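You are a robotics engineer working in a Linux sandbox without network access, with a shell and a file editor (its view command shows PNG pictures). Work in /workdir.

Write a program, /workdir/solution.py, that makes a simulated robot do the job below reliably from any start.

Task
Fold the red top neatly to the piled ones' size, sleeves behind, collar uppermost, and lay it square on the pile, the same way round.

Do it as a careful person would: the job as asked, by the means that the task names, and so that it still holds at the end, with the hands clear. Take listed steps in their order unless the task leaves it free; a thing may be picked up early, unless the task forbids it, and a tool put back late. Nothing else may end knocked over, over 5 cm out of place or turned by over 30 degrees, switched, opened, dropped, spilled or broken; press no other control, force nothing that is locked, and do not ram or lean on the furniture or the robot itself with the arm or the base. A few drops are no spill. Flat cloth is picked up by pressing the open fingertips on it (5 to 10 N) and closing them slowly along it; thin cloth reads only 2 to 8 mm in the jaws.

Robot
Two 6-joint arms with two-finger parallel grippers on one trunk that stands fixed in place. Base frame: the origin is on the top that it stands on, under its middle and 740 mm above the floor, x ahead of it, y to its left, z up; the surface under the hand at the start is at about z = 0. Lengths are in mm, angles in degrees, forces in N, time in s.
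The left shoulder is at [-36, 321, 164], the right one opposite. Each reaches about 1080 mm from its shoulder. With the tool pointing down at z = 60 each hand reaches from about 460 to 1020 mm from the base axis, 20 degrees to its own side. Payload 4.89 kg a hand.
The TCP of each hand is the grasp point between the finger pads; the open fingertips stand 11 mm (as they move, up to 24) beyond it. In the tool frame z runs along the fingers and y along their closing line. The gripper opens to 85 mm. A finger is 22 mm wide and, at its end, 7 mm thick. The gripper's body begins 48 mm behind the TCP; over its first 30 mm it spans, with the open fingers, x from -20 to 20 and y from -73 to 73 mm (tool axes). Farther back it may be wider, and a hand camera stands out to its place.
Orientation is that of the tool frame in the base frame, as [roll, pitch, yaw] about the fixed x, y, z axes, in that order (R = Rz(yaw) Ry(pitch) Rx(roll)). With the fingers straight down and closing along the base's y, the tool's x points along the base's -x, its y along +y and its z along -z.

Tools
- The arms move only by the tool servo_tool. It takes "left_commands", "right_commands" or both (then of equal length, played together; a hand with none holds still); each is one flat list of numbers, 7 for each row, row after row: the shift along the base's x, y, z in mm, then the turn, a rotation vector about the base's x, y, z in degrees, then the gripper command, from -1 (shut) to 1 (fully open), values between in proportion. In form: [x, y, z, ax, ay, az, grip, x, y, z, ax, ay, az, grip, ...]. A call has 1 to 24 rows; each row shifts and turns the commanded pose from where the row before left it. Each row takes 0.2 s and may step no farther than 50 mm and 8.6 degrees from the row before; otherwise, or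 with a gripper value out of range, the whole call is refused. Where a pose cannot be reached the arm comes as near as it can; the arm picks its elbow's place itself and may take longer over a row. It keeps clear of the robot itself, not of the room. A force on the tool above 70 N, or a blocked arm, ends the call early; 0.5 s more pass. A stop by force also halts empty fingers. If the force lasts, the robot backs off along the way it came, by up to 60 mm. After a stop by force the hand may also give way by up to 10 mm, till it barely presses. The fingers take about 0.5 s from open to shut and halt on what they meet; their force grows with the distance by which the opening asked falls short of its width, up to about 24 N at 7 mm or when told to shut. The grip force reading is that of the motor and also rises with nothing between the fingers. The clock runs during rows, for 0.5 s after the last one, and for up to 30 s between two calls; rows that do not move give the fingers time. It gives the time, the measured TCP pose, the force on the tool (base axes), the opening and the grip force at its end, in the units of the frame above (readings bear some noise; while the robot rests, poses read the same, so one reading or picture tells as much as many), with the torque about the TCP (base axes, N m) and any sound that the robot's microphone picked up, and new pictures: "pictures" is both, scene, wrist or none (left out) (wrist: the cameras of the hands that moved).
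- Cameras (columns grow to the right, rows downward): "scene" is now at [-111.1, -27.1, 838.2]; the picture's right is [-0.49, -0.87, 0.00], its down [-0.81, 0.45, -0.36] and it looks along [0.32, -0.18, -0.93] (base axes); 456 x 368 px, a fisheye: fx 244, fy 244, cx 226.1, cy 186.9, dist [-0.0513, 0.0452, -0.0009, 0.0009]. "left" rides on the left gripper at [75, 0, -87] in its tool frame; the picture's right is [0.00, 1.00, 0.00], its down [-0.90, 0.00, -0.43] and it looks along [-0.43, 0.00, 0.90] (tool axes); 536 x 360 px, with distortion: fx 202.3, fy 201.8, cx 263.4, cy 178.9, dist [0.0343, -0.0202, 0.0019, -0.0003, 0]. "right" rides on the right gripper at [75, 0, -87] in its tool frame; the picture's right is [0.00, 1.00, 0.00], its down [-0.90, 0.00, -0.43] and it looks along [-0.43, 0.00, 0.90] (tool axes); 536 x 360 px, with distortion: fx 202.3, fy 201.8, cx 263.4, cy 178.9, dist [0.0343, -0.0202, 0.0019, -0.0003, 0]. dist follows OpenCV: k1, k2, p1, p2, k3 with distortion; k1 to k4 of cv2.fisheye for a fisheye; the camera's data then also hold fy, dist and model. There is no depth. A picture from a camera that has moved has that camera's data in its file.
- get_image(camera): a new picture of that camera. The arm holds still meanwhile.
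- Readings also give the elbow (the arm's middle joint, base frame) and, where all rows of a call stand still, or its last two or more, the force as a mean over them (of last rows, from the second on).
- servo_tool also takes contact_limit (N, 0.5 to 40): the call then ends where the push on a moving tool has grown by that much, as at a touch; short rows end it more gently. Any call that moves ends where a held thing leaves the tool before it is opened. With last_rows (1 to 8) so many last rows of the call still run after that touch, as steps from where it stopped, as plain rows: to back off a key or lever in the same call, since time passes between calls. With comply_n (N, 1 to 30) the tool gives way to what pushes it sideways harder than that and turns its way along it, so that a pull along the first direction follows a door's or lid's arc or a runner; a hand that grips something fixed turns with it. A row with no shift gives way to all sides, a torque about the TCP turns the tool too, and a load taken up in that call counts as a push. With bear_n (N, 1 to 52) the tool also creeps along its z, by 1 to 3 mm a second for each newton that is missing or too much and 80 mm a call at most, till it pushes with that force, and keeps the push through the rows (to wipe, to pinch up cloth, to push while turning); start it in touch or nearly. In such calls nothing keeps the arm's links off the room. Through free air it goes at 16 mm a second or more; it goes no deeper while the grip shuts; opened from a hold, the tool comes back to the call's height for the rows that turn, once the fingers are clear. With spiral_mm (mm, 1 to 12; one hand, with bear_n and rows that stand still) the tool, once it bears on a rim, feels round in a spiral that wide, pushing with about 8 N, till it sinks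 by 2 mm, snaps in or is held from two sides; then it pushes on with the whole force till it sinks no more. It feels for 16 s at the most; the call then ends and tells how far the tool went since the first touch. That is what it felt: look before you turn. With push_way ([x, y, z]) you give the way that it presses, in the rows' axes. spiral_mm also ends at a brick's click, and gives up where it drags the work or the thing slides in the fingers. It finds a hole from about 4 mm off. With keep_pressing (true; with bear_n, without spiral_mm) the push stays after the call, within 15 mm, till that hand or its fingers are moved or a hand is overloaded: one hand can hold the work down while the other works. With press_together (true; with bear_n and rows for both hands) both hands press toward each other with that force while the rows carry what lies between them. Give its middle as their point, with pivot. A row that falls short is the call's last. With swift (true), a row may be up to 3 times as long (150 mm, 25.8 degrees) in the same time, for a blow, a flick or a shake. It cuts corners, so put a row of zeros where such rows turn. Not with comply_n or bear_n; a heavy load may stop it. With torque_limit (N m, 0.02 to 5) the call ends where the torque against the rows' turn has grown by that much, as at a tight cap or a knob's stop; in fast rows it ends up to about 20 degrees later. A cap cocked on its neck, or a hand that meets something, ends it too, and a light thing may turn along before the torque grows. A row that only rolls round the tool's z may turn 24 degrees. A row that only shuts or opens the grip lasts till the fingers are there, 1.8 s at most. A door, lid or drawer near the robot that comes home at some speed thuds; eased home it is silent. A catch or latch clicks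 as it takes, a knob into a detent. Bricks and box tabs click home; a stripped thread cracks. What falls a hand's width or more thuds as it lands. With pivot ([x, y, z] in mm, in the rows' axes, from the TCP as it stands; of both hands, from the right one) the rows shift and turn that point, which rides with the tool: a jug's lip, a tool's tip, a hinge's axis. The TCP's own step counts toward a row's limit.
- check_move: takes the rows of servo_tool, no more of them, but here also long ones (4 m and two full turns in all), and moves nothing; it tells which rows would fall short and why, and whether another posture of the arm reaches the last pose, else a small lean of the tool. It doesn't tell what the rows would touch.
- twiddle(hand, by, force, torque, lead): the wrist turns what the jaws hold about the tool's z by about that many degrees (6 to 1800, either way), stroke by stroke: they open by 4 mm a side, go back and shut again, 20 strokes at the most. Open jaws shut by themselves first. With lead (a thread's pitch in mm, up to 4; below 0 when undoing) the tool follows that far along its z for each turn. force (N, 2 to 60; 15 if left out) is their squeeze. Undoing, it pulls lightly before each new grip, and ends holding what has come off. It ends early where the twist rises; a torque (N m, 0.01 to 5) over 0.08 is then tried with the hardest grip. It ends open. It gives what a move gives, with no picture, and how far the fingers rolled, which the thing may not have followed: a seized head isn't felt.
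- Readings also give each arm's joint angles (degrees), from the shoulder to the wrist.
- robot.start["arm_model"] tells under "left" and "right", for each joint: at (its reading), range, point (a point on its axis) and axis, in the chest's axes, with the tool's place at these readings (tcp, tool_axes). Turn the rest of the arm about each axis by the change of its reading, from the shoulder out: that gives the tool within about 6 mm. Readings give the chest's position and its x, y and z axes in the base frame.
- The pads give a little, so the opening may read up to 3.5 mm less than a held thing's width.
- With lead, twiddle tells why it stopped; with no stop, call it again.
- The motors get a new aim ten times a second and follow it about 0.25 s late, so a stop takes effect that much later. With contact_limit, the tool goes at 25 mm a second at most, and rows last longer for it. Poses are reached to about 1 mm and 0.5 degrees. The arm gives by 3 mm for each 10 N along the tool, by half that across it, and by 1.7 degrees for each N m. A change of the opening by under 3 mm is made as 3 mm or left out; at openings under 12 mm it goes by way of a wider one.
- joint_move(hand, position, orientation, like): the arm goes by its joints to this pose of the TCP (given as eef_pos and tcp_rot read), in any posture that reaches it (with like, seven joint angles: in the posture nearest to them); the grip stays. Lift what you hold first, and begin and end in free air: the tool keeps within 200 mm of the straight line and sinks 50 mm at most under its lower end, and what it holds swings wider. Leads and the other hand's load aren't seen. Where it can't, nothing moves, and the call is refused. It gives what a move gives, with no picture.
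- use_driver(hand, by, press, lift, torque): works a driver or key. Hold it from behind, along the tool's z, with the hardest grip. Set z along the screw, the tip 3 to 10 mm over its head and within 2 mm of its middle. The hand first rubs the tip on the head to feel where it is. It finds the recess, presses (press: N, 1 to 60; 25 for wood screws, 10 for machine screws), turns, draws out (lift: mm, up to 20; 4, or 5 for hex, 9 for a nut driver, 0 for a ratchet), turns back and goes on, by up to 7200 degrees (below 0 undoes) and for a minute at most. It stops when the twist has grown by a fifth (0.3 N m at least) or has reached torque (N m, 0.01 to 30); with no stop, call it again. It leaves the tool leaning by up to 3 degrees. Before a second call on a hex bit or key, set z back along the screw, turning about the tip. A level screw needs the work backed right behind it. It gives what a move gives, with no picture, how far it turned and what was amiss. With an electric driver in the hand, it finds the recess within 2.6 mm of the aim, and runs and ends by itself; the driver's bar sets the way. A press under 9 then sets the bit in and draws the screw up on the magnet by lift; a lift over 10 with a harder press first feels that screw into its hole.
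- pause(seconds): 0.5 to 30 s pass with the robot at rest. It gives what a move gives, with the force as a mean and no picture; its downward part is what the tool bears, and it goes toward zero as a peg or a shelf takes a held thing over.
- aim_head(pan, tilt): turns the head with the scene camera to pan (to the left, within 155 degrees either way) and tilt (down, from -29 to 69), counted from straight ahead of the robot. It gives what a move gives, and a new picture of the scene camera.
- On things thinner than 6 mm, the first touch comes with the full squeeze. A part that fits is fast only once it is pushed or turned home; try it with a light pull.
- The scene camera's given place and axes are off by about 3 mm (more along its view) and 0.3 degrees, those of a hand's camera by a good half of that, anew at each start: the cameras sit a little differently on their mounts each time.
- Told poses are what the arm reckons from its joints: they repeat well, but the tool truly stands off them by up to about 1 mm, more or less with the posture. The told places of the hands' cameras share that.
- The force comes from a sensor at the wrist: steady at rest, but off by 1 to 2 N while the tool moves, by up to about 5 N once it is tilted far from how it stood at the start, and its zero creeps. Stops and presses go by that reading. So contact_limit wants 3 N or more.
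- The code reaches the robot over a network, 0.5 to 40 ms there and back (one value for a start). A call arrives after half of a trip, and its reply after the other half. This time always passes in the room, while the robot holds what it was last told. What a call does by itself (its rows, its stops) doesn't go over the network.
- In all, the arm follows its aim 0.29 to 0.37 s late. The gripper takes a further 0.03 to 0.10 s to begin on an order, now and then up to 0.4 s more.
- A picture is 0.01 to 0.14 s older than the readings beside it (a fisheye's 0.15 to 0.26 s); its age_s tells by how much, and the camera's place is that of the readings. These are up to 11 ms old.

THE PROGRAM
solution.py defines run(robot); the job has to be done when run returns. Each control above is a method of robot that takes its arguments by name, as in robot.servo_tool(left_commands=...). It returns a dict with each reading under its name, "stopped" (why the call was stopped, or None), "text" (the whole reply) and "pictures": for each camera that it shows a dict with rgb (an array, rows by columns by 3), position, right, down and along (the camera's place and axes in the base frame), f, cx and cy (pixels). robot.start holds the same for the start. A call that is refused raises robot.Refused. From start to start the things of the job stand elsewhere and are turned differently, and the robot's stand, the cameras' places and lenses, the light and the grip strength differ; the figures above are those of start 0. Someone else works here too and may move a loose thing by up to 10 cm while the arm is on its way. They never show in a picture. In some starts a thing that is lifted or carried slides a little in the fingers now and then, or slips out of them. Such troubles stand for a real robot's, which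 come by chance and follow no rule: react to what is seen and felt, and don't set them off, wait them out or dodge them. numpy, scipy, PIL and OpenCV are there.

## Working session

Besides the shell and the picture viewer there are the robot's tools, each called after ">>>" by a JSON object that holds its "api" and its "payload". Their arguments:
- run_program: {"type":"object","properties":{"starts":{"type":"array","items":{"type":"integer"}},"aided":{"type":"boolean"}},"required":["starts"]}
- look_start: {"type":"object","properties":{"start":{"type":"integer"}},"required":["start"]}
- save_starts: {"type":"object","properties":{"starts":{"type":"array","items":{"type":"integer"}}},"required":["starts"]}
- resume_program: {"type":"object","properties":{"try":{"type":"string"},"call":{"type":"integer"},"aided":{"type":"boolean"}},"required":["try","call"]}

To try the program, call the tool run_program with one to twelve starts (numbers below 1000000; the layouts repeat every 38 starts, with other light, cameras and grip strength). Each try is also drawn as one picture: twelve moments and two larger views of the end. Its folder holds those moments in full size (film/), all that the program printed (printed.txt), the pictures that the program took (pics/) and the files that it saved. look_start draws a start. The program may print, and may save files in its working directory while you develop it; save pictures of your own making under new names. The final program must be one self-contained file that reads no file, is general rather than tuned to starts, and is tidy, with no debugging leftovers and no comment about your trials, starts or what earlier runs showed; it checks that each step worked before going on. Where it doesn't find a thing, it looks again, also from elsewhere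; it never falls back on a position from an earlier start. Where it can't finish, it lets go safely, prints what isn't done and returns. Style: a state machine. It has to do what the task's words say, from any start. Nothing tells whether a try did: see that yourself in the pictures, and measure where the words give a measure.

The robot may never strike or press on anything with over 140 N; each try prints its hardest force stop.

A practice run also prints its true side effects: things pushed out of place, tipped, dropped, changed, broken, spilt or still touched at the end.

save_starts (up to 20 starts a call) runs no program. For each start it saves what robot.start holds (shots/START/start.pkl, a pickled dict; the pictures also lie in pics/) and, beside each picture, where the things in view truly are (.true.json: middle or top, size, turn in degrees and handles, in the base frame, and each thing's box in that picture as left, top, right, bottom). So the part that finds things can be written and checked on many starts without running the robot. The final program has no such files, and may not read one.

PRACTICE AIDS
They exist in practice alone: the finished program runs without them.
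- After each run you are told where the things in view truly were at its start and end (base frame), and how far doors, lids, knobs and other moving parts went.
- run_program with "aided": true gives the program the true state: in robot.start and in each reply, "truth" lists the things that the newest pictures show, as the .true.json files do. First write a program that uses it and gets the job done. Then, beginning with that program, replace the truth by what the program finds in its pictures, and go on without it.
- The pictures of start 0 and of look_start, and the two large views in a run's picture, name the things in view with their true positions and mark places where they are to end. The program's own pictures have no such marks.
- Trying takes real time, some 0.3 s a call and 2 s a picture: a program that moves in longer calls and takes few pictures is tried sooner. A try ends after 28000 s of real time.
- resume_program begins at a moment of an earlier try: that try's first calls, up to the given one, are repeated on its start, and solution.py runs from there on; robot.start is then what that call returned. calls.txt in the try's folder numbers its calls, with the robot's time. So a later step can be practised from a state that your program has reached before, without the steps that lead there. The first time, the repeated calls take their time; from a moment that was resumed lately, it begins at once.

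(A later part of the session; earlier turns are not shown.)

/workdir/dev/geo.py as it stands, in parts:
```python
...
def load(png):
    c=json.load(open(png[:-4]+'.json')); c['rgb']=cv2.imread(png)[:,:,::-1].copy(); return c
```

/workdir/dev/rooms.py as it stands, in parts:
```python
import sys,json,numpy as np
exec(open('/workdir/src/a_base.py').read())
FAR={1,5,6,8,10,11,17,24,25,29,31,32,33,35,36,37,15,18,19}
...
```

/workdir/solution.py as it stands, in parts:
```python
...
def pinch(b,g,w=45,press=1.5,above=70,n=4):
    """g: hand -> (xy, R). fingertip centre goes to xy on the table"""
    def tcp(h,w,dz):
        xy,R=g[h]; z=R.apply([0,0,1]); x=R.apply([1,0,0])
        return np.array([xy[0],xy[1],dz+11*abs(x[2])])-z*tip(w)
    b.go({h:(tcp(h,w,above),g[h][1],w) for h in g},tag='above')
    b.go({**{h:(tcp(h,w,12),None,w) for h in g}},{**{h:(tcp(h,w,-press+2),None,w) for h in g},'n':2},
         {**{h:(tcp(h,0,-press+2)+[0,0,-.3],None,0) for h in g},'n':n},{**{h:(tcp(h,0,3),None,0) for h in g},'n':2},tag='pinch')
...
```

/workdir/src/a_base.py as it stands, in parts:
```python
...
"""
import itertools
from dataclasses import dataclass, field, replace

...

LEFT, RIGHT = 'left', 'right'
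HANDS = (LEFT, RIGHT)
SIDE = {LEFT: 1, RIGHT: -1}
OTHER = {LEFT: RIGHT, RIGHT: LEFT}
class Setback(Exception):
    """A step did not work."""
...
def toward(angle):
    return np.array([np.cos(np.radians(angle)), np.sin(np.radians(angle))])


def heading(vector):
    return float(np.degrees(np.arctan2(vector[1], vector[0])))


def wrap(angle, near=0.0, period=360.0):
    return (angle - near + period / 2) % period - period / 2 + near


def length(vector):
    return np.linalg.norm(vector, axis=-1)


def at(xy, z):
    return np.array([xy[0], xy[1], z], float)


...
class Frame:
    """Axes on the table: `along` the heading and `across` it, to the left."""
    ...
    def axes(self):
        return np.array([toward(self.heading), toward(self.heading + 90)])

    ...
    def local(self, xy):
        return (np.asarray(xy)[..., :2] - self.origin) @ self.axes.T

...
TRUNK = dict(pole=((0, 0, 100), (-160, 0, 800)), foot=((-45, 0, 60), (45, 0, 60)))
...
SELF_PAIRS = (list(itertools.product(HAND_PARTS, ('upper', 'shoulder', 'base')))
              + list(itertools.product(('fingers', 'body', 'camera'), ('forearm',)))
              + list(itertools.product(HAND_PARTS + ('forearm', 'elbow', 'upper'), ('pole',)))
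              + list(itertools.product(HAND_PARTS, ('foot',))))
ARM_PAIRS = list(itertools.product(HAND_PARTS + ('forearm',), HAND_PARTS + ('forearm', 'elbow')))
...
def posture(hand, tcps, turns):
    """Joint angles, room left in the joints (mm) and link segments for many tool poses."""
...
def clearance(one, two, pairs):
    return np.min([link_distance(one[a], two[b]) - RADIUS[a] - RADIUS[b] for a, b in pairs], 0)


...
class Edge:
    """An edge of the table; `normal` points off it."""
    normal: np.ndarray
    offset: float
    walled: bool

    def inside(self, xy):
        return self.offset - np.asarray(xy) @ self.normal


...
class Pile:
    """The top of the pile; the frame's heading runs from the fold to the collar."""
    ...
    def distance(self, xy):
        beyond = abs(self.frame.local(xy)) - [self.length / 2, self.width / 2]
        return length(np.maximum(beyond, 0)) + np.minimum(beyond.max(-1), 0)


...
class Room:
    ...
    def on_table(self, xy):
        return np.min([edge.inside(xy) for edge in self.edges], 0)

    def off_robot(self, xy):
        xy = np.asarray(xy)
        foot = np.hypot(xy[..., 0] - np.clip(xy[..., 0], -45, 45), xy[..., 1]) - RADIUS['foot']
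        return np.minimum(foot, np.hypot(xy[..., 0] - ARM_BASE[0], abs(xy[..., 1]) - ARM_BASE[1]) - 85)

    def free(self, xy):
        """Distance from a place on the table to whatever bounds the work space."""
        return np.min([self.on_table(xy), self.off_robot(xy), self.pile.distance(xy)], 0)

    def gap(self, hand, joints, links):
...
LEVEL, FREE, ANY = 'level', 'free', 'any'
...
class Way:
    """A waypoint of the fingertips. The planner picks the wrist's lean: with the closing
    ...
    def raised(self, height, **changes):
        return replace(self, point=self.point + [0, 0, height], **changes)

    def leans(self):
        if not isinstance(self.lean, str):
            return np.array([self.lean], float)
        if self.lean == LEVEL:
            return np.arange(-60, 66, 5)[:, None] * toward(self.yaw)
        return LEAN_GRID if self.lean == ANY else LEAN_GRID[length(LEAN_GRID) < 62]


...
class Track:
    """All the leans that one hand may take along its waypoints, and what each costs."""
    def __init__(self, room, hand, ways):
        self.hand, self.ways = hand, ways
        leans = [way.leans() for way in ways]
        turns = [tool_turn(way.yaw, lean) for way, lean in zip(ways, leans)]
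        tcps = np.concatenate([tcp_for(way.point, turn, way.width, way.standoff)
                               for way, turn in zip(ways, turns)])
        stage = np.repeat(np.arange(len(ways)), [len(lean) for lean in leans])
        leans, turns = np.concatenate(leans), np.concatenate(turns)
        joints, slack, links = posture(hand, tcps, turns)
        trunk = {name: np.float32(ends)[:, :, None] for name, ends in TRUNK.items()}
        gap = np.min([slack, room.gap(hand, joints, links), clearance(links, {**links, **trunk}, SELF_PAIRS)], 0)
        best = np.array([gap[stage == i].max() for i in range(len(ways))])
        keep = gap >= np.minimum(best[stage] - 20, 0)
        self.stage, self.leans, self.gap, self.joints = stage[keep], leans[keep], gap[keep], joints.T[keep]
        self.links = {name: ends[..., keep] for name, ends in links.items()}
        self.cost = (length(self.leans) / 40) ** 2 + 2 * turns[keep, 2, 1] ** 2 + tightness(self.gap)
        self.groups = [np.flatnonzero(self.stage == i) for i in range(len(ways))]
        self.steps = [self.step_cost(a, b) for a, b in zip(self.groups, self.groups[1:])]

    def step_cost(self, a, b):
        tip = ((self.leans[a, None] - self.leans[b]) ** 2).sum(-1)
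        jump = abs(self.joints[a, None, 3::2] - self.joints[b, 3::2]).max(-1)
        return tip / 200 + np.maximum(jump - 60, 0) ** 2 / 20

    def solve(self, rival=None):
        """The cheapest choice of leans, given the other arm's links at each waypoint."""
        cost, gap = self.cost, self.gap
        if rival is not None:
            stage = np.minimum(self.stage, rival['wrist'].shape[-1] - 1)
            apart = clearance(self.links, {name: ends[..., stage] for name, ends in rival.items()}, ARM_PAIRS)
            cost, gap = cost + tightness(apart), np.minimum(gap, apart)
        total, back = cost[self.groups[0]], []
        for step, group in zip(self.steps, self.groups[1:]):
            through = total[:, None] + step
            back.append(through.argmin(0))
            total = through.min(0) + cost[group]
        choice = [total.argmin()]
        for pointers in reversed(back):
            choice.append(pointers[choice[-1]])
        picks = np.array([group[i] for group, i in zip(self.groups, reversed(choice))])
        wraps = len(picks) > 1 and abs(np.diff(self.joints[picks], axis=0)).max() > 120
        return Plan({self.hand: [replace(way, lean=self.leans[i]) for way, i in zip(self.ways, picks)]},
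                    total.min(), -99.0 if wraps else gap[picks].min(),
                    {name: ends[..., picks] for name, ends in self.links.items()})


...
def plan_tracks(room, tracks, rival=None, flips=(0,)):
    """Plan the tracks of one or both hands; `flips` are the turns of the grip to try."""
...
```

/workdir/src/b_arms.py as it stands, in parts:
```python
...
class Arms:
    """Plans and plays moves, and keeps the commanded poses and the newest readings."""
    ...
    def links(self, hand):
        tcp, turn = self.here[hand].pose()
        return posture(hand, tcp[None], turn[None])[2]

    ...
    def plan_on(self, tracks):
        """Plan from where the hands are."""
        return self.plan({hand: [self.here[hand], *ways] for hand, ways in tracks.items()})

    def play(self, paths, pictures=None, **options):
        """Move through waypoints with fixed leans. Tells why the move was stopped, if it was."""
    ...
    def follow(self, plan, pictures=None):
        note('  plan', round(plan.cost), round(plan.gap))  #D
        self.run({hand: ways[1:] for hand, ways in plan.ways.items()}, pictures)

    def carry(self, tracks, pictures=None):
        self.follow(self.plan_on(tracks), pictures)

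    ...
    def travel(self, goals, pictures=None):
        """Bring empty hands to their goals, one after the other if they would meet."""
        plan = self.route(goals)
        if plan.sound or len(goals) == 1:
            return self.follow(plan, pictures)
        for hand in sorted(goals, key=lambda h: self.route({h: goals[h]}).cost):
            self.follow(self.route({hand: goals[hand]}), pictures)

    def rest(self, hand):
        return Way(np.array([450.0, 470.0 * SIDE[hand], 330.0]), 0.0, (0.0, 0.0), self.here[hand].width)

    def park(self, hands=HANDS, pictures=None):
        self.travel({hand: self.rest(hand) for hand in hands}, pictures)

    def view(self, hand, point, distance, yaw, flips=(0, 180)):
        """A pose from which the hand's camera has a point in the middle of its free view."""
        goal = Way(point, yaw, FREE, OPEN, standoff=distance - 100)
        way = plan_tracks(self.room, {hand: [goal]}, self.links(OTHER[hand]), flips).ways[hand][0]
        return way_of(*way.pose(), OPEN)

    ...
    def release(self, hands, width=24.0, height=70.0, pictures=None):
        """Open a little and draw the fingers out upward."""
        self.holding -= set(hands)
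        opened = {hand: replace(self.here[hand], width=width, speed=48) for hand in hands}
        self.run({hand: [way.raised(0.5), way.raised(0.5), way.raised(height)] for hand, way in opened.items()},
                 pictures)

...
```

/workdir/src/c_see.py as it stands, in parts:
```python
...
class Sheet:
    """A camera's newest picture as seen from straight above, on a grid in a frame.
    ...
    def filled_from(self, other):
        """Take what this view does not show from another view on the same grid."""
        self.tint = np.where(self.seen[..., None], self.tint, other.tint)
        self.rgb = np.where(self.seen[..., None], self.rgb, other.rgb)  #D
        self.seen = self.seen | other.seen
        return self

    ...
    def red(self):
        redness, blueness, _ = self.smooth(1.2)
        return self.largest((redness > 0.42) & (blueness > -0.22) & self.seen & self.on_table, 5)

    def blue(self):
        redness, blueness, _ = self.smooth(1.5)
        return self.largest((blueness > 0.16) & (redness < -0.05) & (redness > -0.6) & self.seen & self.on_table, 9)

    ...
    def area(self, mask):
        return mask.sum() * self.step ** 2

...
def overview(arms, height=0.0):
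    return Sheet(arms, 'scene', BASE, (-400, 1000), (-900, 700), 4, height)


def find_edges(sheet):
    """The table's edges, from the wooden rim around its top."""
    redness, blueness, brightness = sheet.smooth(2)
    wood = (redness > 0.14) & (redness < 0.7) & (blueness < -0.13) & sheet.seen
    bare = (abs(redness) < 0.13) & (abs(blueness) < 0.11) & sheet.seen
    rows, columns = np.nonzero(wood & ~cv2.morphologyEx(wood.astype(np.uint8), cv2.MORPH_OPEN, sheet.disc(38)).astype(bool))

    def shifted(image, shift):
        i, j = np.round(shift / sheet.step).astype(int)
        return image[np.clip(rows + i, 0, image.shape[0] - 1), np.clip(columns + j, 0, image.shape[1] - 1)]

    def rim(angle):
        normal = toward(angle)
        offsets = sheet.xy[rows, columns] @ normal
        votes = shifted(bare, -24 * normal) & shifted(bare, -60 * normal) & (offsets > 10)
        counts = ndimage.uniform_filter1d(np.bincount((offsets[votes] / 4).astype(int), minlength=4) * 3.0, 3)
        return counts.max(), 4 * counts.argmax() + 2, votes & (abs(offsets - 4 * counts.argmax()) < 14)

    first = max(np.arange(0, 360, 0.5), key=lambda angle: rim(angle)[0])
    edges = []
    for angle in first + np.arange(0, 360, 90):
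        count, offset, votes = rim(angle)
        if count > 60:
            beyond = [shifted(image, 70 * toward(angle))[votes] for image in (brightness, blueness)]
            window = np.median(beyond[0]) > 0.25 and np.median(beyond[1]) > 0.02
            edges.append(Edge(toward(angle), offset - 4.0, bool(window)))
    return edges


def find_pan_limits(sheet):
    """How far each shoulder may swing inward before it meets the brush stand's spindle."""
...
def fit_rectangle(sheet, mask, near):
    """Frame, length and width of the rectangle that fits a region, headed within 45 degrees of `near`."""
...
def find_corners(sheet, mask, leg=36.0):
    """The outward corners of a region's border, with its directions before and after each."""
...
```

```bash
cd /workdir && python3 - <<'E'
s=open('src/c_see.py').read()
s=s.replace('''    edges = []
    for angle in first + np.arange(0, 360, 90):
        count, offset, votes = rim(angle)
        if count > 60:
            beyond = [shifted(image, 70 * toward(angle))[votes] for image in (brightness, blueness)]
            window = np.median(beyond[0]) > 0.25 and np.median(beyond[1]) > 0.02
            edges.append(Edge(toward(angle), offset - 4.0, bool(window)))
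    return edges
''','''    edges, light = [], []
    for angle in first + np.arange(0, 360, 90):
        count, offset, votes = rim(angle)
        if count > 110:
            edges.append(Edge(toward(angle), offset - 4.0))
            light.append(np.median(shifted(brightness, 90 * toward(angle))[votes]))
    if edges and max(light) > 0.15:
        edges[int(np.argmax(light))].walled = True
    return edges
''').replace('''"""The table's edges, from the wooden rim around its top."""''','''"""The table's edges, from its wooden rim; the window stands behind the brightest one."""''')
open('src/c_see.py','w').write(s)
s=open('src/a_base.py').read()
s=s.replace("    walled: bool\n","    walled: bool = False\n")
s=s.replace('''        self.steps = [self.step_cost(a, b) for a, b in zip(self.groups, self.groups[1:])]

''','''
    @functools.cached_property
    def steps(self):
        return [self.step_cost(a, b) for a, b in zip(self.groups, self.groups[1:])]

''').replace("import itertools\n","import functools\nimport itertools\n")
s=s.replace('''        if not isinstance(self.lean, str):
            return np.array([self.lean], float)''','''        if not isinstance(self.lean, str):
            return np.atleast_2d(self.lean).astype(float)''')
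s=s.replace('''LEFT, RIGHT = 'left', 'right'
''','''# The top, lying flat.
BODY_LENGTH, HEM_WIDTH, ARM_SPAN = 415.0, 283.0, 810.0

LEFT, RIGHT = 'left', 'right'
''')
s+='''

class Places:
    """Chooses where on the table a step is done."""

    GRID = np.mgrid[40:860:20, -440:480:20].reshape(2, -1).T.astype(float)

    def __init__(self, room):
        self.room = room
        cells = np.mgrid[0:881:40, -480:481:40]
        leans = np.array([size * toward(way) for size in (15, 35, 55) for way in range(0, 360, 45)])
        self.effort = {}
        for hand in HANDS:
            track = Track(room, hand, [Way(at(xy, 0), -90 * SIDE[hand], leans) for xy in cells.reshape(2, -1).T])
            self.effort[hand] = np.reshape([track.cost[group].min() for group in track.groups], cells.shape[1:])

    def reach(self, hand, xy):
        """Roughly how hard it is for a hand to work at places on the table."""
        return ndimage.map_coordinates(np.minimum(self.effort[hand], 200), ((xy + [0, 480]) / 40).T, order=1, cval=200)

    def choose(self, needs, headings, poses, bias=None, tries=5):
        """The best frame and its cost. `needs` lists (along, across, room wanted, weight);
        `poses(frame)` lists the key poses of the hands there."""
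        needs, found = np.array(needs, float), []
        for angle in headings:
            origin = Frame(np.zeros(2), angle)
            free = self.room.free(self.GRID[:, None] + origin.place(needs[:, 0], needs[:, 1]))
            cramp = (needs[:, 3] * (np.maximum(needs[:, 2] - free, 0) / 10) ** 2).max(1)
            cramp = cramp + (0 if bias is None else bias(self.GRID, angle))
            rough = cramp + sum(self.reach(hand, self.GRID + way.point[:2])
                                for pose in poses(origin) for hand, way in pose.items())
            for _ in range(2):
                i = rough.argmin()
                found.append((rough[i], cramp[i], Frame(self.GRID[i], angle)))
                rough = np.where(length(self.GRID - self.GRID[i]) < 35, np.inf, rough)
        rated = [(cramp + sum(plan_tracks(self.room, {hand: [way] for hand, way in pose.items()}, flips=(0, 180)).cost
                              for pose in poses(frame)), frame)
                 for _, cramp, frame in sorted(found, key=lambda option: option[0])[:tries]]
        cost, frame = min(rated, key=lambda option: option[0])
        return frame, cost
'''
open('src/a_base.py','w').write(s)
E
cat > src/d_job.py <<'E'


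# ---------------------------------------------------------------- the job

HEM_GRIP = 21.0  # from a hem corner to the middle of the pinch


def natural_side(frame):
    """+1 if the left hand works best on the frame's left, else -1."""
    return 1 if toward(frame.heading + 90) @ toward(80) > 0 else -1


def patch(along, across, room, weight=1.0):
    """Needs of free space for a rectangle."""
    return [(a, c, room, weight) for a in np.linspace(*along, 6) for c in np.linspace(*across, 4)]


def abreast(frame, along, half, height=0.0, **details):
    """Both hands side by side, closing along the frame; the left one at `half` across it."""
    return {hand: Way(at(frame.place(along, SIDE[hand] * half), height), frame.heading + 90, **details)
            for hand in HANDS}


def paired(start, moves):
    """Tracks that carry cloth between both hands, each turning with the line that joins them.

    A move is (frame, along, half, height, twist, speed); the twist turns the cloth
    outside the hands inward, by way of the frame's heading."""
    first = line = heading(start[LEFT].point - start[RIGHT].point)
    tracks = {hand: [] for hand in HANDS}
    for frame, along, half, height, twist, speed in moves:
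        line = wrap(frame.heading + 90 * np.sign(half), line)
        for hand, way in abreast(frame, along, half, height, speed=speed, rows=0).items():
            yaw = start[hand].yaw + line - first - twist * SIDE[hand] * np.sign(half)
            tracks[hand].append(replace(way, yaw=yaw))
    return tracks


class Job:
    """The state machine: each state does one step, checks it and names the next."""

    def __init__(self, robot):
        self.room = Room()
        self.arms = Arms(robot, self.room)
        self.places, self.chosen = None, {}
        self.lane = self.side = self.hem = None
        self.span = ARM_SPAN
        self.passes = 0

    # ---- places

    def place(self, name, *arguments, **options):
        if name not in self.chosen:
            self.chosen[name], cost = self.places.choose(*arguments, **options)
            note('place', name, self.chosen[name], round(cost))  #D
        return self.chosen[name]

    def trail_place(self, holder):
        """Where one hand trails the cloth's free end onto the table for the other."""
        return self.place(
            'trail ' + holder, patch((-70, 90), (-50, 50), 40) + patch((90, 260), (-50, 50), 20, 0.2),
            -90 * -SIDE[holder] + np.arange(-30, 31, 15),
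            lambda frame: [{OTHER[holder]: Way(at(frame.place(along), 0), frame.heading, LEVEL, 60)}
                           for along in (-40, 90)]
            + [{holder: Way(at(frame.place(along), height), frame.heading, ANY)}
               for along, height in ((-50, 870), (380, 250))], tries=4)

    def hem_place(self):
        """Where the hem is set down from the cuffs; the frame heads toward the hands."""
        return self.place(
            'hem', patch((-40, 130), (-145, 145), 30) + patch((130, 230), (-200, 200), 10, 0.15),
            np.r_[150:211:10, -30:31:10],
            lambda frame: [abreast(frame, 10, 120 * natural_side(frame), lean=LEVEL, width=45),
                           abreast(frame, 180, 170 * natural_side(frame), 40)],
            lambda xy, angle: 6.0 * (toward(angle)[0] > 0))

    # ---- states

    def survey(self):
        arms, room = self.arms, self.room
        arms.park()
        arms.aim_head(-12, 69)
        room.edges = find_edges(overview(arms))
        room.pan_limit = find_pan_limits(overview(arms, 15))
        sheet = overview(arms, 45)
        room.pile = Pile(*fit_rectangle(sheet, sheet.blue(), 0), 50.0)
        note(room)  #D
        for shift in (-60, 60):  #D
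            frame = room.pile.frame  #D
            arms.travel({RIGHT: arms.view(RIGHT, at(frame.place(0, shift), 50), 280, frame.heading)}, 'wrist')  #D
        self.places = Places(room)
        return self.choose_lane

    def choose_lane(self):
        self.side = 1
        self.lane = self.place(
            'lane', patch((0, BODY_LENGTH), (-105, 105), 35) + patch((BODY_LENGTH, BODY_LENGTH + 90), (-90, 90), 0, 0.1),
            np.arange(-90, 91, 7.5),
            lambda frame: [abreast(frame, along, 70, lean=LEVEL, width=45) for along in (20, BODY_LENGTH - 25)],
            tries=8)
        return self.take_heap

    def take_heap(self):
        """Pinch an outlying end of the heap."""
        arms = self.arms
        arms.park(pictures='scene')
        sheet = overview(arms, 12)
        mask = sheet.red()
        if sheet.area(mask) < 6000:
            raise Setback('the red top is not to be seen')
        border, peaks, turn = find_corners(sheet, mask)
        middle = sheet.xy[mask].mean(0)
        options = []
        for i in sorted(peaks, key=lambda i: -length(border[i] - middle))[:4]:
            near = sheet.xy[mask][length(sheet.xy[mask] - border[i]) < 45].mean(0)
            for hand in HANDS:
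                plan = plan_tracks(self.room, {hand: [Way(at(near, 2), heading(near - border[i]), LEVEL, 60)]},
                                   arms.links(OTHER[hand]), (0, 180, 45, -45))
                options.append((plan.cost - length(border[i] - middle) / 4 + 4 * (hand == LEFT), plan.ways))
        grips = min(options, key=lambda option: option[0])[1]
        arms.pinch({hand: ways[0] for hand, ways in grips.items()})
        self.passes = 0
        return self.hand_over

    def hoist(self, hand, point):
        """Lift the cloth with one hand, turning it as suits the arm; the other lets go on the way."""
        arms = self.arms
        start = arms.here[hand]
        if OTHER[hand] in arms.holding:
            arms.carry({hand: [start.raised(220, lean=FREE, speed=80)]})
            arms.holding.discard(OTHER[hand])
            arms.run({OTHER[hand]: [replace(arms.here[OTHER[hand]], width=60)]})
            arms.park([OTHER[hand]])
        start = arms.here[hand]
        lifted = start.raised(max(200 - start.point[2], 0), lean=ANY, speed=80, rows=0)
        arms.follow(min((arms.plan_on({hand: [lifted, Way(point, start.yaw + turn, ANY, speed=100)]})
                         for turn in (0, -80, 80)), key=lambda plan: plan.cost))

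    def hand_over(self):
        """Let the cloth hang, trail its lowest end onto the table and pinch that with the other hand."""
        arms = self.arms
        holder = next(hand for hand in HANDS if hand in arms.holding and arms.here[hand].point[2] < 50)
        place = self.trail_place(holder)
        self.hoist(holder, at(place.place(-50), 870))
        hang = None
        for height in (870, 640):
            above = replace(arms.here[holder], point=at(place.place(-50), height), lean=ANY, speed=100)
            arms.carry({holder: [above, replace(above, rows=2)]}, 'scene')
            hang = hanging_length(arms, holder)
            note('hang', hang)  #D
            if hang is not None:
                break
        hang = float(np.clip(hang or 450, 420, 850))
        yaw = arms.here[holder].yaw
        arms.carry({holder: [Way(at(place.place(-50), min(hang + 40, 870)), yaw, ANY, speed=80),
                             Way(at(place.place(380), hang - 270), yaw, ANY, speed=48)]}, 'scene')
        sheet = overview(arms, 3)
        mask = sheet.red()
        if not mask.any():
            raise Setback('the end of the cloth is not to be seen')
        grip, way, end = find_tip(sheet, mask, place.place(600))
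        self.span = length(at(end, 0) - arms.here[holder].point)
        note('tip', grip, way, 'span', self.span)  #D
        taker = OTHER[holder]
        plan = plan_tracks(self.room, {taker: [Way(at(grip, 1), way, LEVEL, 64)]}, arms.links(holder), (0, 180, 25, -25))
        arms.pinch({taker: plan.ways[taker][0]})
        self.passes += 1
        if self.span > 0.82 * ARM_SPAN:
            return self.stretch
        if self.passes > 5:
            raise Setback('no cuff was found')
        return self.hand_over

    def stretch(self):
        """Pull the cuffs apart so that the body hangs out, and set its hem down flat."""
        arms = self.arms
        place = self.hem_place()
        side = natural_side(place)
        half = 0.5 * self.span

        def tracks(moves):
            return {hand: [replace(abreast(place, along, side * wide, height, speed=speed, rows=0)[hand], yaw=yaw[hand])
                           for along, wide, height, speed in moves] for hand in HANDS}

        yaw = {hand: wrap(place.heading + 90, arms.here[hand].yaw, 180) for hand in HANDS}
        start = {hand: [arms.here[hand].raised(max(150 - arms.here[hand].point[2], 0), lean=ANY, speed=70, rows=0)]
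                 for hand in HANDS}
        arms.carry({hand: start[hand] + ways for hand, ways in tracks([(-50, half, 480, 80)]).items()}, 'scene')
        out = {hand: SIDE[hand] * side * at(place.axes[1], 0) for hand in HANDS}
        stopped = arms.play({hand: [replace(arms.here[hand], point=arms.here[hand].point + (450 - half) * out[hand], speed=8)]
                             for hand in HANDS}, 'scene', contact_limit=4.0)
        half = length(arms.here[LEFT].point - arms.here[RIGHT].point) / 2
        note('taut', stopped, 2 * half)  #D
        if VARIANT % 2:  #D
            arms.run({hand: [arms.here[hand].raised(z, speed=100) for z in (90, 0, 90, 0, 0)] for hand in HANDS}, 'scene')  #D
        half -= 4
        arms.carry(tracks([(-50, half, 330, 60), (-20, half, 275, 40), (90, half - 5, 215, 35)]), 'scene')
        arms.carry(tracks([(170, 290, 130, 48), (180, 170, 40, 48)]))
        arms.release(HANDS, 55, 90)
        self.hem = place
        return self.take_hem

    def close_view(self, frame, along, across, distance, step=2.0, hand=RIGHT):
        """A sheet of a part of the table from one hand's camera, filled in from the head's."""
        arms = self.arms
        wide = across[1] - across[0] > along[1] - along[0]
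        goal = arms.view(hand, at(frame.place(np.mean(along), np.mean(across)), 0), distance,
                         frame.heading + (0 if wide else 90))
        arms.travel({hand: goal, OTHER[hand]: arms.rest(OTHER[hand])}, 'both')
        along, across = np.add(along, [-200, 200]), np.add(across, [-200, 200])
        return Sheet(arms, hand, frame, along, across, step, 3).filled_from(
            Sheet(arms, 'scene', frame, along, across, step, 3))

    def take_hem(self):
        arms = self.arms
        sheet = self.close_view(self.hem, (-90, 150), (-200, 200), 400)
        found = find_hem(sheet, sheet.red())
        note('hem', found)  #D
        snap('hem', sheet, found and [found[0].place(0, c * found[1] / 2) for c in (-1, 1)])  #D
        if found is None or found[2] > 14:
            raise Setback('the hem does not lie open')
        hem, width, _ = found
        half = width / 2 - HEM_GRIP
        grips = abreast(hem, 12, natural_side(hem) * half, 0.5, lean=LEVEL, width=45)
        hang = self.side * half
        ahead = paired(grips, [(hem, 60, natural_side(hem) * half, 250, 0, 70), (self.lane, 480, hang, 600, 0, 70),
                               (self.lane, 480, hang - 30, 600, 175, 70), (self.lane, 0, hang - 30, 25, 175, 70)])
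        plan = arms.plan({hand: [grips[hand], *ahead[hand]] for hand in HANDS}, (0, 180))
        note('  ahead', round(plan.cost), round(plan.gap))  #D
        arms.pinch({hand: ways[0] for hand, ways in plan.ways.items()})
        arms.carry(paired(arms.here, [(hem, 60, natural_side(hem) * half, 250, 0, 70),
                                      (self.lane, 480, hang, 600, 0, 80)]), 'both')
        return self.check_face

    def check_face(self):
        arms, lane = self.arms, self.lane
        half = self.side * length(arms.here[LEFT].point - arms.here[RIGHT].point) / 2
        arms.carry(paired(arms.here, [(lane, 485, half, 430, 0, 60), (lane, 370, half, 370, 0, 40),
                                      (lane, 270, half, 290, 0, 40)]), 'both')
        for name in (*HANDS, 'scene'):  #D
            snap('face_' + name, Sheet(arms, name, lane, (200, 650), (-250, 250), 1.5, 3))  #D
        if VARIANT % 3 == 2:  #D
            arms.carry(paired(arms.here, [(lane, 0, half, 25, 0, 40)]))  #D
            arms.release(HANDS)  #D
            return self.inspect  #D
        return self.lay_strip

    def lay_strip(self):
        arms, lane = self.arms, self.lane
        half = self.side * length(arms.here[LEFT].point - arms.here[RIGHT].point) / 2
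        narrow = self.side * 90
        arms.carry(paired(arms.here, [(lane, 490, half, 620, 0, 80), (lane, 490, narrow, 620, 175, 100)]), 'both')
        arms.carry(paired(arms.here, [(lane, 520, narrow, 540, 0, 50), (lane, 485, narrow, 420, 0, 40),
                                      (lane, 360, narrow, 365, 0, 35), (lane, 0, narrow, 25, 0, 40)]))
        arms.release(HANDS)
        return self.inspect

    def inspect(self):
        snap('strip', self.close_view(self.lane, (50, 500), (-130, 130), 400, 1.5))  #D
        return None

    def run(self):
        state = self.survey
        while state is not None:
            note('STATE', state.__name__)  #D
            try:
                state = state()
            except Setback as trouble:
                print('Not done:', trouble)
                return


def run(robot):
    Job(robot).run()
E
cat > src/z_dev.py <<'E'


# ================= dev only
import os, re, time, builtins, traceback, json
np.set_printoptions(precision=0, suppress=True, linewidth=250)
_log = open('log.txt', 'a')
_T = dict(t=0.0, real=time.time(), n=0, truth=None, snap=0)
def note(*a):
    builtins.print(*[re.sub(r'np\.float\d+|array', '', ('%.1f' % x if isinstance(x, (float, np.floating)) else str(x))) for x in a], file=_log, flush=True)
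def print(*a): note('PRINT', *a); builtins.print(*a)
def _variant():
    m = re.search(r'(\d+)_start(\d+)', os.getcwd())
    if not m: return 0
    os.makedirs('/workdir/dev/var', exist_ok=True)
    return VARIANTS.get(int(m.group(2)), int(m.group(2)))
VARIANTS = {}
def snap(name, sheet, points=None):
    im = np.clip(sheet.rgb, 0, 255).astype(np.uint8)[:, :, ::-1].copy(); im[~sheet.seen] //= 2
    for p in (points if points is not None else []):
        a, c = sheet.frame.local(np.asarray(p)); cv2.circle(im, (int((c - sheet.across[0]) / sheet.step), int((a - sheet.along[0]) / sheet.step)), 3, (0, 255, 255), -1)
    _T['snap'] += 1
    base = 's%02d_%s' % (_T['snap'], name)
    cv2.imwrite(base + '.png', im[::-1, ::-1])
    np.savez_compressed(base + '.npz', tint=sheet.tint.astype(np.float16), seen=sheet.seen, on_table=sheet.on_table, along=sheet.along, across=sheet.across, frame=np.r_[sheet.frame.origin, sheet.frame.heading], truth=json.dumps(_T['truth']))
class _Proxy:
    def __init__(s, r): s.r = r; s.start = r.start; s.Refused = getattr(r, 'Refused', Exception)
    def __getattr__(s, name):
        def call(**k):
            r = getattr(s.r, name)(**k); _T['n'] += 1
            if 'left_eef_pos' in r:
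                ex = [l for l in r['text'].split('\n') if l and not re.match(r'(time_s|left_|right_|chest|head|(left|right) joints)', l)]
                ex = [l for l in ex if l != _T.get('ex')]
                for l in ex:
                    if 'hardest' in l: _T['ex'] = l
                rows = len(k.get('left_commands') or k.get('right_commands') or []) // 7
                note('#%d %s%d t=%.1f r=%d' % (_T['n'], name[:5], rows, r['time_s'], time.time() - _T['real']), *['%s w%.1f f%s' % (np.array(r[h + '_eef_pos']), r[h + '_width'], np.array(r[h + '_wrist_force'])) for h in HANDS], *ex)
            for t in r.get('truth') or []:
                if 'own_corners' in t:
                    _T['truth'] = t; note('      T', *[np.array(c) for c in t['own_corners']], 'neck', np.array(t['neck']), t['lies_open'])
            return r
        return call
def run(robot):
    global VARIANT
    VARIANT = _variant()
    try: Job(_Proxy(robot)).run()
    except Exception: note(traceback.format_exc()); builtins.print('EXC')
E
cat > dev/build.py <<'E'
import sys,re,glob
parts=sorted(glob.glob('/workdir/src/[a-y]_*.py')); s=''.join(open(f).read() for f in parts)
if len(sys.argv)>1 and sys.argv[1]=='final': s=''.join(l for l in s.splitlines(True) if not l.rstrip().endswith('#D'))
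else: s+=open('/workdir/src/z_dev.py').read()
compile(s,'solution.py','exec'); open('/workdir/solution.py','w').write(s); print(len(s.splitlines()),'lines')
E
cat > dev/mock.py <<'E'
"""dry run without the simulator: perfect arm, start picture, faked perception"""
import sys,os,pickle,time,json
os.makedirs('/tmp/mock',exist_ok=True); os.chdir('/tmp/mock'); open('log.txt','w')
exec(open('/workdir/solution.py').read())
class Mock:
    def __init__(s,n):
        s.start=pickle.load(open(f'/workdir/shots/{n}/start.pkl','rb')); s.r=dict(s.start); s.t=0; s.c=time.process_time()
    def servo_tool(s,**k):
        r=dict(s.r); r['text']=''; r['stopped']=None
        for h in HANDS:
            if h+'_commands' in k:
                rows=np.reshape(k[h+'_commands'],(-1,7)); p=np.array(r[h+'_eef_pos']); R=Rotation.from_euler('xyz',r[h+'_tcp_rot'],degrees=True); m=3 if k.get('swift') else 1
                assert len(rows)<=24 and length(rows[:,:3]).max()<=50*m and length(rows[:,3:6]).max()<=8.6*m and abs(rows[:,6]).max()<=1,rows
                for w in rows: p=p+w[:3]; R=Rotation.from_rotvec(w[3:6],degrees=True)*R
                r[h+'_eef_pos']=p; r[h+'_tcp_rot']=R.as_euler('xyz',degrees=True); r[h+'_width']=max((rows[-1,6]+1)*42.5,2.5)
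        s.t+=.2*len(rows)+.5+time.process_time()-s.c; s.c=time.process_time(); r['time_s']=s.t; s.r=r; return r
    def aim_head(s,**k): return s.r
    def get_image(s,**k): return s.r
hanging_length=lambda a,h: 600 if JOB.passes==0 else 800
def find_tip(sh,m,away):
    f=JOB.chosen['trail '+next(iter(JOB.arms.holding))]; return f.place(40),f.heading,f.place(15 if JOB.passes<2 else -60)
def find_hem(sh,m): return JOB.hem,283,0
exec(open('/workdir/dev/mock_more.py').read())
for n in map(int,sys.argv[1:]):
    VARIANT=0; note('=====',n); JOB=Job(_Proxy(Mock(n))); c=time.process_time(); JOB.run(); note('cpu',time.process_time()-c)
E
touch dev/mock_more.py; python3 dev/build.py && python3 dev/mock.py 2 && cut -c1-170 /tmp/mock/log.txt
```

```text
1167 lines
===== 2
STATE survey
  plan 0 86
#1 servo3 t=1.2 r=0 [450. 470. 340.] w85.0 f[0. 0. 0.] [ 450. -470.  340.] w85.0 f[0. 0. 0.]
#2 aim_h0 t=1.2 r=0 [450. 470. 340.] w85.0 f[0. 0. 0.] [ 450. -470.  340.] w85.0 f[0. 0. 0.]
spindle [-101.  307.] 9136
Room(edges=[Edge(normal=([1., 1.]), offset=(438.0), walled=False), Edge(normal=([-1., -1.]), offset=(378.0), walled=True), Edge(normal=([ 1., -1.]), offset=(758.0), walle
  plan 0 31
#3 servo2 t=2.4 r=0 [450. 470. 340.] w85.0 f[0. 0. 0.] [ 506. -248.  240.] w85.0 f[0. 0. 0.]
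  plan 0 67
#4 servo1 t=3.1 r=0 [450. 470. 340.] w85.0 f[0. 0. 0.] [ 465. -136.  240.] w85.0 f[0. 0. 0.]
STATE choose_lane
place lane Frame(origin=([160., 280.]), heading=(-60.0)) 2
STATE take_heap
  plan 1 21
#5 servo3 t=5.0 r=1 [450. 470. 340.] w85.0 f[0. 0. 0.] [ 450. -470.  340.] w85.0 f[0. 0. 0.]
  plan 5 24
#6 servo9 t=7.6 r=1 [450. 470. 340.] w85.0 f[0. 0. 0.] [191.  43.  66.] w60.0 f[0. 0. 0.]
#7 servo4 t=8.9 r=1 [450. 470. 340.] w85.0 f[0. 0. 0.] [191.  43.  26.] w2.5 f[0. 0. 0.]
STATE hand_over
place trail right Frame(origin=([260., 160.]), heading=np.int64(-75)) 4
  plan 12 20
#8 servo10 t=11.7 r=1 [450. 470. 340.] w85.0 f[0. 0. 0.] [246. 185. 888.] w2.5 f[0. 0. 0.]
  plan 10 20
#9 servo3 t=12.9 r=1 [450. 470. 340.] w85.0 f[0. 0. 0.] [246. 185. 888.] w2.5 f[0. 0. 0.]
hang 600
  plan 13 20
#10 servo14 t=16.2 r=1 [450. 470. 340.] w85.0 f[0. 0. 0.] [ 365. -202.  356.] w2.5 f[0. 0. 0.]
tip [270. 121.] -75 span 492.1
  plan 0 31
#11 servo6 t=18.0 r=2 [271. 123.  64.] w64.0 f[0. 0. 0.] [ 365. -202.  356.] w2.5 f[0. 0. 0.]
#12 servo4 t=19.3 r=2 [271. 123.  26.] w2.5 f[0. 0. 0.] [ 365. -202.  356.] w2.5 f[0. 0. 0.]
STATE hand_over
place trail left Frame(origin=([400.,  20.]), heading=np.int64(120)) 3
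  plan 0 31
#13 servo3 t=20.6 r=2 [272. 124. 246.] w2.5 f[0. 0. 0.] [ 365. -202.  356.] w2.5 f[0. 0. 0.]
#14 servo1 t=21.3 r=2 [272. 124. 246.] w2.5 f[0. 0. 0.] [ 363. -203.  358.] w60.0 f[0. 0. 0.]
  plan 2 27
#15 servo5 t=22.8 r=2 [272. 124. 246.] w2.5 f[0. 0. 0.] [ 450. -470.  349.] w60.0 f[0. 0. 0.]
  plan 10 24
#16 servo8 t=25.0 r=2 [412.  -6. 890.] w2.5 f[0. 0. 0.] [ 450. -470.  349.] w60.0 f[0. 0. 0.]
  plan 9 24
#17 servo3 t=26.1 r=2 [412.  -6. 890.] w2.5 f[0. 0. 0.] [ 450. -470.  349.] w60.0 f[0. 0. 0.]
hang 800
  plan 13 15
#18 servo12 t=29.0 r=2 [213. 354. 555.] w2.5 f[0. 0. 0.] [ 450. -470.  349.] w60.0 f[0. 0. 0.]
tip [380.  55.] 120 span 643.5
  plan 1 19
#19 servo7 t=31.1 r=2 [213. 354. 555.] w2.5 f[0. 0. 0.] [380.  55.  64.] w64.0 f[0. 0. 0.]
#20 servo4 t=32.4 r=2 [213. 354. 555.] w2.5 f[0. 0. 0.] [380.  55.  25.] w2.5 f[0. 0. 0.]
STATE hand_over
  plan 0 57
#21 servo3 t=33.6 r=2 [213. 354. 555.] w2.5 f[0. 0. 0.] [380.  55. 245.] w2.5 f[0. 0. 0.]
#22 servo1 t=34.3 r=2 [212. 353. 557.] w60.0 f[0. 0. 0.] [380.  55. 245.] w2.5 f[0. 0. 0.]
  plan 1 24
#23 servo3 t=35.4 r=2 [450. 470. 349.] w60.0 f[0. 0. 0.] [380.  55. 245.] w2.5 f[0. 0. 0.]
  plan 12 23
#24 servo8 t=37.6 r=2 [450. 470. 349.] w60.0 f[0. 0. 0.] [237. 188. 888.] w2.5 f[0. 0. 0.]
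  plan 11 23
#25 servo3 t=38.7 r=2 [450. 470. 349.] w60.0 f[0. 0. 0.] [237. 188. 888.] w2.5 f[0. 0. 0.]
hang 800
  plan 15 17
#26 servo12 t=41.7 r=2 [450. 470. 349.] w60.0 f[0. 0. 0.] [ 361. -207.  555.] w2.5 f[0. 0. 0.]
tip [270. 121.] -75 span 688.8
  plan 0 31
#27 servo6 t=43.5 r=2 [271. 123.  64.] w64.0 f[0. 0. 0.] [ 361. -207.  555.] w2.5 f[0. 0. 0.]
#28 servo4 t=44.8 r=2 [271. 123.  26.] w2.5 f[0. 0. 0.] [ 361. -207.  555.] w2.5 f[0. 0. 0.]
STATE stretch
place hem Frame(origin=([360., -40.]), heading=np.int64(150)) 0
  plan 5 22
#29 servo8 t=47.3 r=3 [577. 236. 505.] w2.5 f[0. 0. 0.] [ 234. -369.  505.] w2.5 f[0. 0. 0.]
#30 servo14 t=50.6 r=3 [630. 327. 505.] w2.5 f[0. 0. 0.] [ 181. -460.  505.] w2.5 f[0. 0. 0.]
taut None 900.0
  plan 468 -50
#31 servo13 t=53.8 r=3 [504. 390. 240.] w2.5 f[0. 0. 0.] [  69. -374.  241.] w2.5 f[0. 0. 0.]
  plan 641 -50
#32 servo12 t=56.7 r=3 [291. 200.  65.] w2.5 f[0. 0. 0.] [126. -85.  66.] w2.5 f[0. 0. 0.]
#33 servo4 t=58.0 r=3 [290. 199. 151.] w55.0 f[0. 0. 0.] [125. -87. 152.] w55.0 f[0. 0. 0.]
STATE take_hem
  plan 5 20
#34 servo6 t=59.9 r=3 [450. 470. 350.] w55.0 f[0. 0. 0.] [334. -25. 310.] w85.0 f[0. 0. 0.]
hem (Frame(origin=([360., -40.]), heading=np.int64(150)), 283, 0)
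  ahead 17 15
  plan 2 23
#35 servo14 t=63.7 r=4 [411.  72.  68.] w45.0 f[0. 0. 0.] [ 290. -137.   68.] w45.0 f[0. 0. 0.]
#36 servo4 t=65.0 r=4 [411.  72.  25.] w2.5 f[0. 0. 0.] [ 290. -137.   25.] w2.5 f[0. 0. 0.]
  plan 8 19
#37 servo9 t=67.4 r=4 [500. -67. 623.] w2.5 f[0. 0. 0.] [ 302. -196.  626.] w2.5 f[0. 0. 0.]
STATE check_face
  plan 12 19
#38 servo10 t=69.9 r=4 [401. 109. 315.] w2.5 f[0. 0. 0.] [210. -19. 312.] w2.5 f[0. 0. 0.]
STATE lay_strip
  plan 19 19
#39 servo15 t=73.6 r=4 [481. -86. 645.] w2.5 f[0. 0. 0.] [ 330. -189.  645.] w2.5 f[0. 0. 0.]
  plan 7 20
#40 servo22 t=78.6 r=4 [244. 325.  51.] w2.5 f[0. 0. 0.] [ 82. 235.  49.] w2.5 f[0. 0. 0.]
#41 servo4 t=79.9 r=4 [244. 325. 123.] w24.0 f[0. 0. 0.] [ 82. 235. 119.] w24.0 f[0. 0. 0.]
STATE inspect
  plan 1 27
#42 servo8 t=82.2 r=4 [450. 470. 354.] w24.0 f[0. 0. 0.] [297.  42. 310.] w85.0 f[0. 0. 0.]
cpu 4.8
```

```bash
cd /workdir && python3 - <<'E'
s=open('src/d_job.py').read()
s=s.replace('''               for along, height in ((-50, 870), (380, 250))], tries=4)''','''               for along, height in ((-50, 870), (380, 250))],
            lambda xy, angle: (np.maximum(-self.room.on_table(1.3 * (xy - 50 * toward(angle)) + [35, 0]), 0) / 25) ** 2,
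            tries=4)''')
s=s.replace('''                           abreast(frame, 180, 170 * natural_side(frame), 40)],''','''                           abreast(frame, 90, 390 * natural_side(frame), 215),
                           abreast(frame, 180, 170 * natural_side(frame), 40)],''')
s=s.replace("np.r_[150:211:10, -30:31:10]","np.r_[150:211:10.0, -30:31:10.0]")
open('src/d_job.py','w').write(s)
s=open('src/a_base.py').read()
s=s.replace('''            rough = cramp + sum(self.reach(hand, self.GRID + way.point[:2])
                                for pose in poses(origin) for hand, way in pose.items())''','''            rough = cramp + sum(self.reach(hand, self.GRID + way.point[:2]) / (1 + way.point[2] / 100)
                                for pose in poses(origin) for hand, way in pose.items())''')
open('src/a_base.py','w').write(s)
s=open('dev/mock.py').read()
s=s.replace("        r=dict(s.r); r['text']=''; r['stopped']=None\n","        r=dict(s.r); r['text']=''; r['stopped']=None\n        if 'contact_limit' in k: k={q:(v[:7*7] if 'comm' in q else v) for q,v in k.items()}; r['stopped']='touch'\n")
open('dev/mock.py','w').write(s)
E
python3 dev/build.py && python3 dev/mock.py 1 2 3 6 10 14 16 21 26 28 33 0 && grep -E "=====|place|cpu|(plan|ahead) [0-9]+ (-|[0-9]$)|PRINT" /tmp/mock/log.txt | sed 's/Frame(origin=//; s/heading=//; s/np.int64//' | tr '\n' ' ' | sed 's/=====/\n/g'
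```

```text
1170 lines

 1 place lane ([220., 200.]), (-45.0)) 1 place trail right ([280., 140.]), (-75)) 7 place trail left ([400.,  40.]), (120)) 3 place hem ([380.,   0.]), (180.0)) 1   plan 285 -12 cpu 5.9 
 2 place lane ([160., 280.]), (-60.0)) 2 place trail right ([260., 160.]), (-75)) 4 place trail left ([280.,   0.]), (90)) 3 place hem ([360.,  60.]), (190.0)) 1   plan 21 4   plan 477 -34 cpu 6.1 
 3 place lane ([ 160., -280.]), (75.0)) 1 place trail right ([180., 100.]), (-75)) 3 place trail left ([ 140., -120.]), (60)) 3 place hem ([300.,  20.]), (180.0)) 1   plan 22 6   plan 11 8   plan 100 -4 cpu 5.9 
 6 place lane ([160., 240.]), (-45.0)) 2 place trail right ([280., 140.]), (-75)) 7 place trail left ([400.,  40.]), (120)) 3 place hem ([380.,   0.]), (170.0)) 0 cpu 5.1 
 10 place lane ([160., 180.]), (-60.0)) 0 place trail right ([ 320., -100.]), (-90)) 3 place trail left ([ 140., -120.]), (60)) 3 place hem ([400., -20.]), (210.0)) 0   plan 146 -1 cpu 5.8 
 14 place lane ([120., 240.]), (-60.0)) 1   plan 92 -3 place trail right ([120., 140.]), (-60)) 3   plan 22 4 place trail left ([ 140., -120.]), (60)) 3 place hem ([320., -20.]), (180.0)) 0 cpu 5.5 
 16 place lane ([160., 280.]), (-75.0)) 2 place trail right ([280., 120.]), (-90)) 3 place trail left ([280.,   0.]), (90)) 3 place hem ([340.,  40.]), (180.0)) 0 cpu 5.1 
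 21 place lane ([280., -20.]), (-67.5)) 0 place trail right ([ 460., -100.]), (-105)) 3 place trail left ([ 240., -160.]), (60)) 4 place hem ([560.,  20.]), (150.0)) 0   plan 104 -4   ahead 1625 -34   plan 240 -32   plan 244 -32   plan 2200 -54   plan 527 -48 cpu 6.9 
 26 place lane ([160., 280.]), (-67.5)) 2 place trail right ([260., 160.]), (-75)) 4 place trail left ([300.,  40.]), (105)) 3 place hem ([320.,   0.]), (180.0)) 1 cpu 4.8 
 28 place lane ([ 160., -280.]), (75.0)) 1 place trail right ([ 200., -100.]), (-75)) 3 place trail left ([ 140., -120.]), (60)) 3 place hem ([300.,  20.]), (180.0)) 0   plan 12 6 cpu 6.1 
 33 place lane ([140., 200.]), (-60.0)) 0 place trail right ([ 320., -100.]), (-90)) 3 place trail left ([ 140., -120.]), (60)) 3 place hem ([380., -40.]), (190.0)) 0 cpu 6.1 
 0 place lane ([280., -20.]), (-67.5)) 0 place trail right ([480.,  60.]), (-120)) 4 place trail left ([ 260., -200.]), (60)) 4 place hem ([560.,  20.]), (150.0)) 0   plan 5 7   ahead 1625 -34   plan 240 -32   plan 244 -32   plan 2200 -54   plan 527 -48 cpu 7.0 
```

```bash
cd /workdir && python3 - <<'E'
s=open('src/d_job.py').read()
s=s.replace('''            lambda frame: [abreast(frame, along, 70, lean=LEVEL, width=45) for along in (20, BODY_LENGTH - 25)],
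''','''            lambda frame: [abreast(frame, 20, 70, lean=LEVEL, width=45), abreast(frame, 500, 100, 450),
                           abreast(frame, BODY_LENGTH - 25, 70, lean=LEVEL, width=45)],
''')
open('src/d_job.py','w').write(s)
s=open('src/a_base.py').read()
s=s.replace("return np.min([self.on_table(xy), self.off_robot(xy), self.pile.distance(xy)], 0)","return np.min([self.on_table(xy), self.off_robot(xy), self.pile.distance(xy), 400 - abs(xy[..., 1])], 0)")
s=s.replace('''                    total.min(), -99.0 if wraps else gap[picks].min(),''','''                    total.min(), -99.0 if wraps else gap[picks].min(),''')
open('src/a_base.py','w').write(s)
s=open('src/b_arms.py').read()
s=s.replace('''        note('  plan', round(plan.cost), round(plan.gap))  #D
''','''        explain(self, plan)  #D
''')
open('src/b_arms.py','w').write(s)
s=open('src/z_dev.py').read()
s=s.replace("class _Proxy:",'''def explain(arms, plan):
    if plan.gap > 5: return
    worst = (99,)
    L = {}
    for h in HANDS:
        ways = plan.ways.get(h, [arms.here[h]]); P = [w.pose() for w in ways]
        L[h] = posture(h, np.array([p[0] for p in P]), np.array([p[1] for p in P]))
    for h, ways in plan.ways.items():
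        j, slack, links = L[h]; trunk = {n: np.float32(e)[:, :, None] for n, e in TRUNK.items()}
        G = {'joint': slack, 'room': arms.room.gap(h, j, links)}
        G.update({a + '-' + b: clearance(links, {**links, **trunk}, [(a, b)]) for a, b in SELF_PAIRS})
        G.update({a + '/' + b: clearance(links, L[OTHER[h]][2], [(a, b)]) for a, b in ARM_PAIRS})
        for k, g in G.items():
            i = g.argmin()
            if g[i] < worst[0]: worst = (float(g[i]), k, h, int(i), len(g), ways[i].point, ways[i].lean, j[:, i])
    note('  plan', round(plan.cost), round(plan.gap), *worst)
class _Proxy:''')
open('src/z_dev.py','w').write(s)
E
python3 dev/build.py && python3 dev/mock.py 1 2 3 6 10 14 16 21 26 28 33 0 && grep -E "=====|place lane|(plan|ahead) [0-9]+ (-|[0-9]$)|PRINT" /tmp/mock/log.txt | sed 's/Frame(origin=//; s/heading=//; s/np.int64//'
```

```text
1187 lines
===== 1
place lane ([180., 240.]), (-45.0)) 2
  plan 285 -12 -12.5 room right 0 7 [ 200. -170.  130.] [30.  0.] [ 21. -14. 128.  85. 101. -71.]
===== 2
place lane ([160., 280.]), (-60.0)) 2
  plan 477 -34 -34.2 room right 0 7 [ 212. -139.  130.] [ 30. -26.] [   8.  -20.  135.   86.  119. -100.]
===== 3
place lane ([ 160., -280.]), (75.0)) 1
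  plan 100 -4 -4.0 room right 0 13 [ 247. -303.   95.] [15.  0.] [  -4.  -30.  142.   98.   89. -164.]
===== 6
place lane ([160., 260.]), (-45.0)) 2
===== 10
place lane ([ 200., -300.]), (82.5)) 0
  plan 146 -1 -0.6 room right 0 11 [ 329. -257.  130.] [0. 0.] [   6.  -24.  138.  114.   90. -114.]
===== 14
place lane ([ 160., -280.]), (75.0)) 1
  plan 92 -3 -2.9 fingers-foot right 10 11 [113.  25.  47.] [35. -1.] [ 49.  13. 121. 110. 116.  45.]
===== 16
place lane ([160., 280.]), (-60.0)) 2
===== 21
place lane ([ 120., -100.]), (-22.5)) 1
  plan 104 -4 -4.4 room left 0 6 [802. 339. 480.] [-22.  -0.] [  -5.   24.   46.   92.   92. -124.]
===== 26
place lane ([140., 280.]), (-52.5)) 4
===== 28
place lane ([ 160., -280.]), (75.0)) 1
===== 33
place lane ([ 200., -300.]), (82.5)) 0
===== 0
place lane ([160., -60.]), (-30.0)) 1
```

```bash
cd /workdir && python3 - <<'E'
s=open('src/b_arms.py').read()
s=s.replace('''        self.run({hand: [way.raised(0.5), way.raised(0.5), way.raised(height)] for hand, way in opened.items()},
                 pictures)''','''        self.carry({hand: [way.raised(0.5), way.raised(0.5), way.raised(30, rows=0), way.raised(height, lean=ANY)]
                    for hand, way in opened.items()}, pictures)''')
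open('src/b_arms.py','w').write(s)
E
python3 dev/build.py && python3 dev/mock.py 1 2 3 && grep -E "=====|(plan|ahead) [0-9]+ (-|[0-9]$)|PRINT" /tmp/mock/log.txt
```

```text
1187 lines
===== 1
===== 2
===== 3
```

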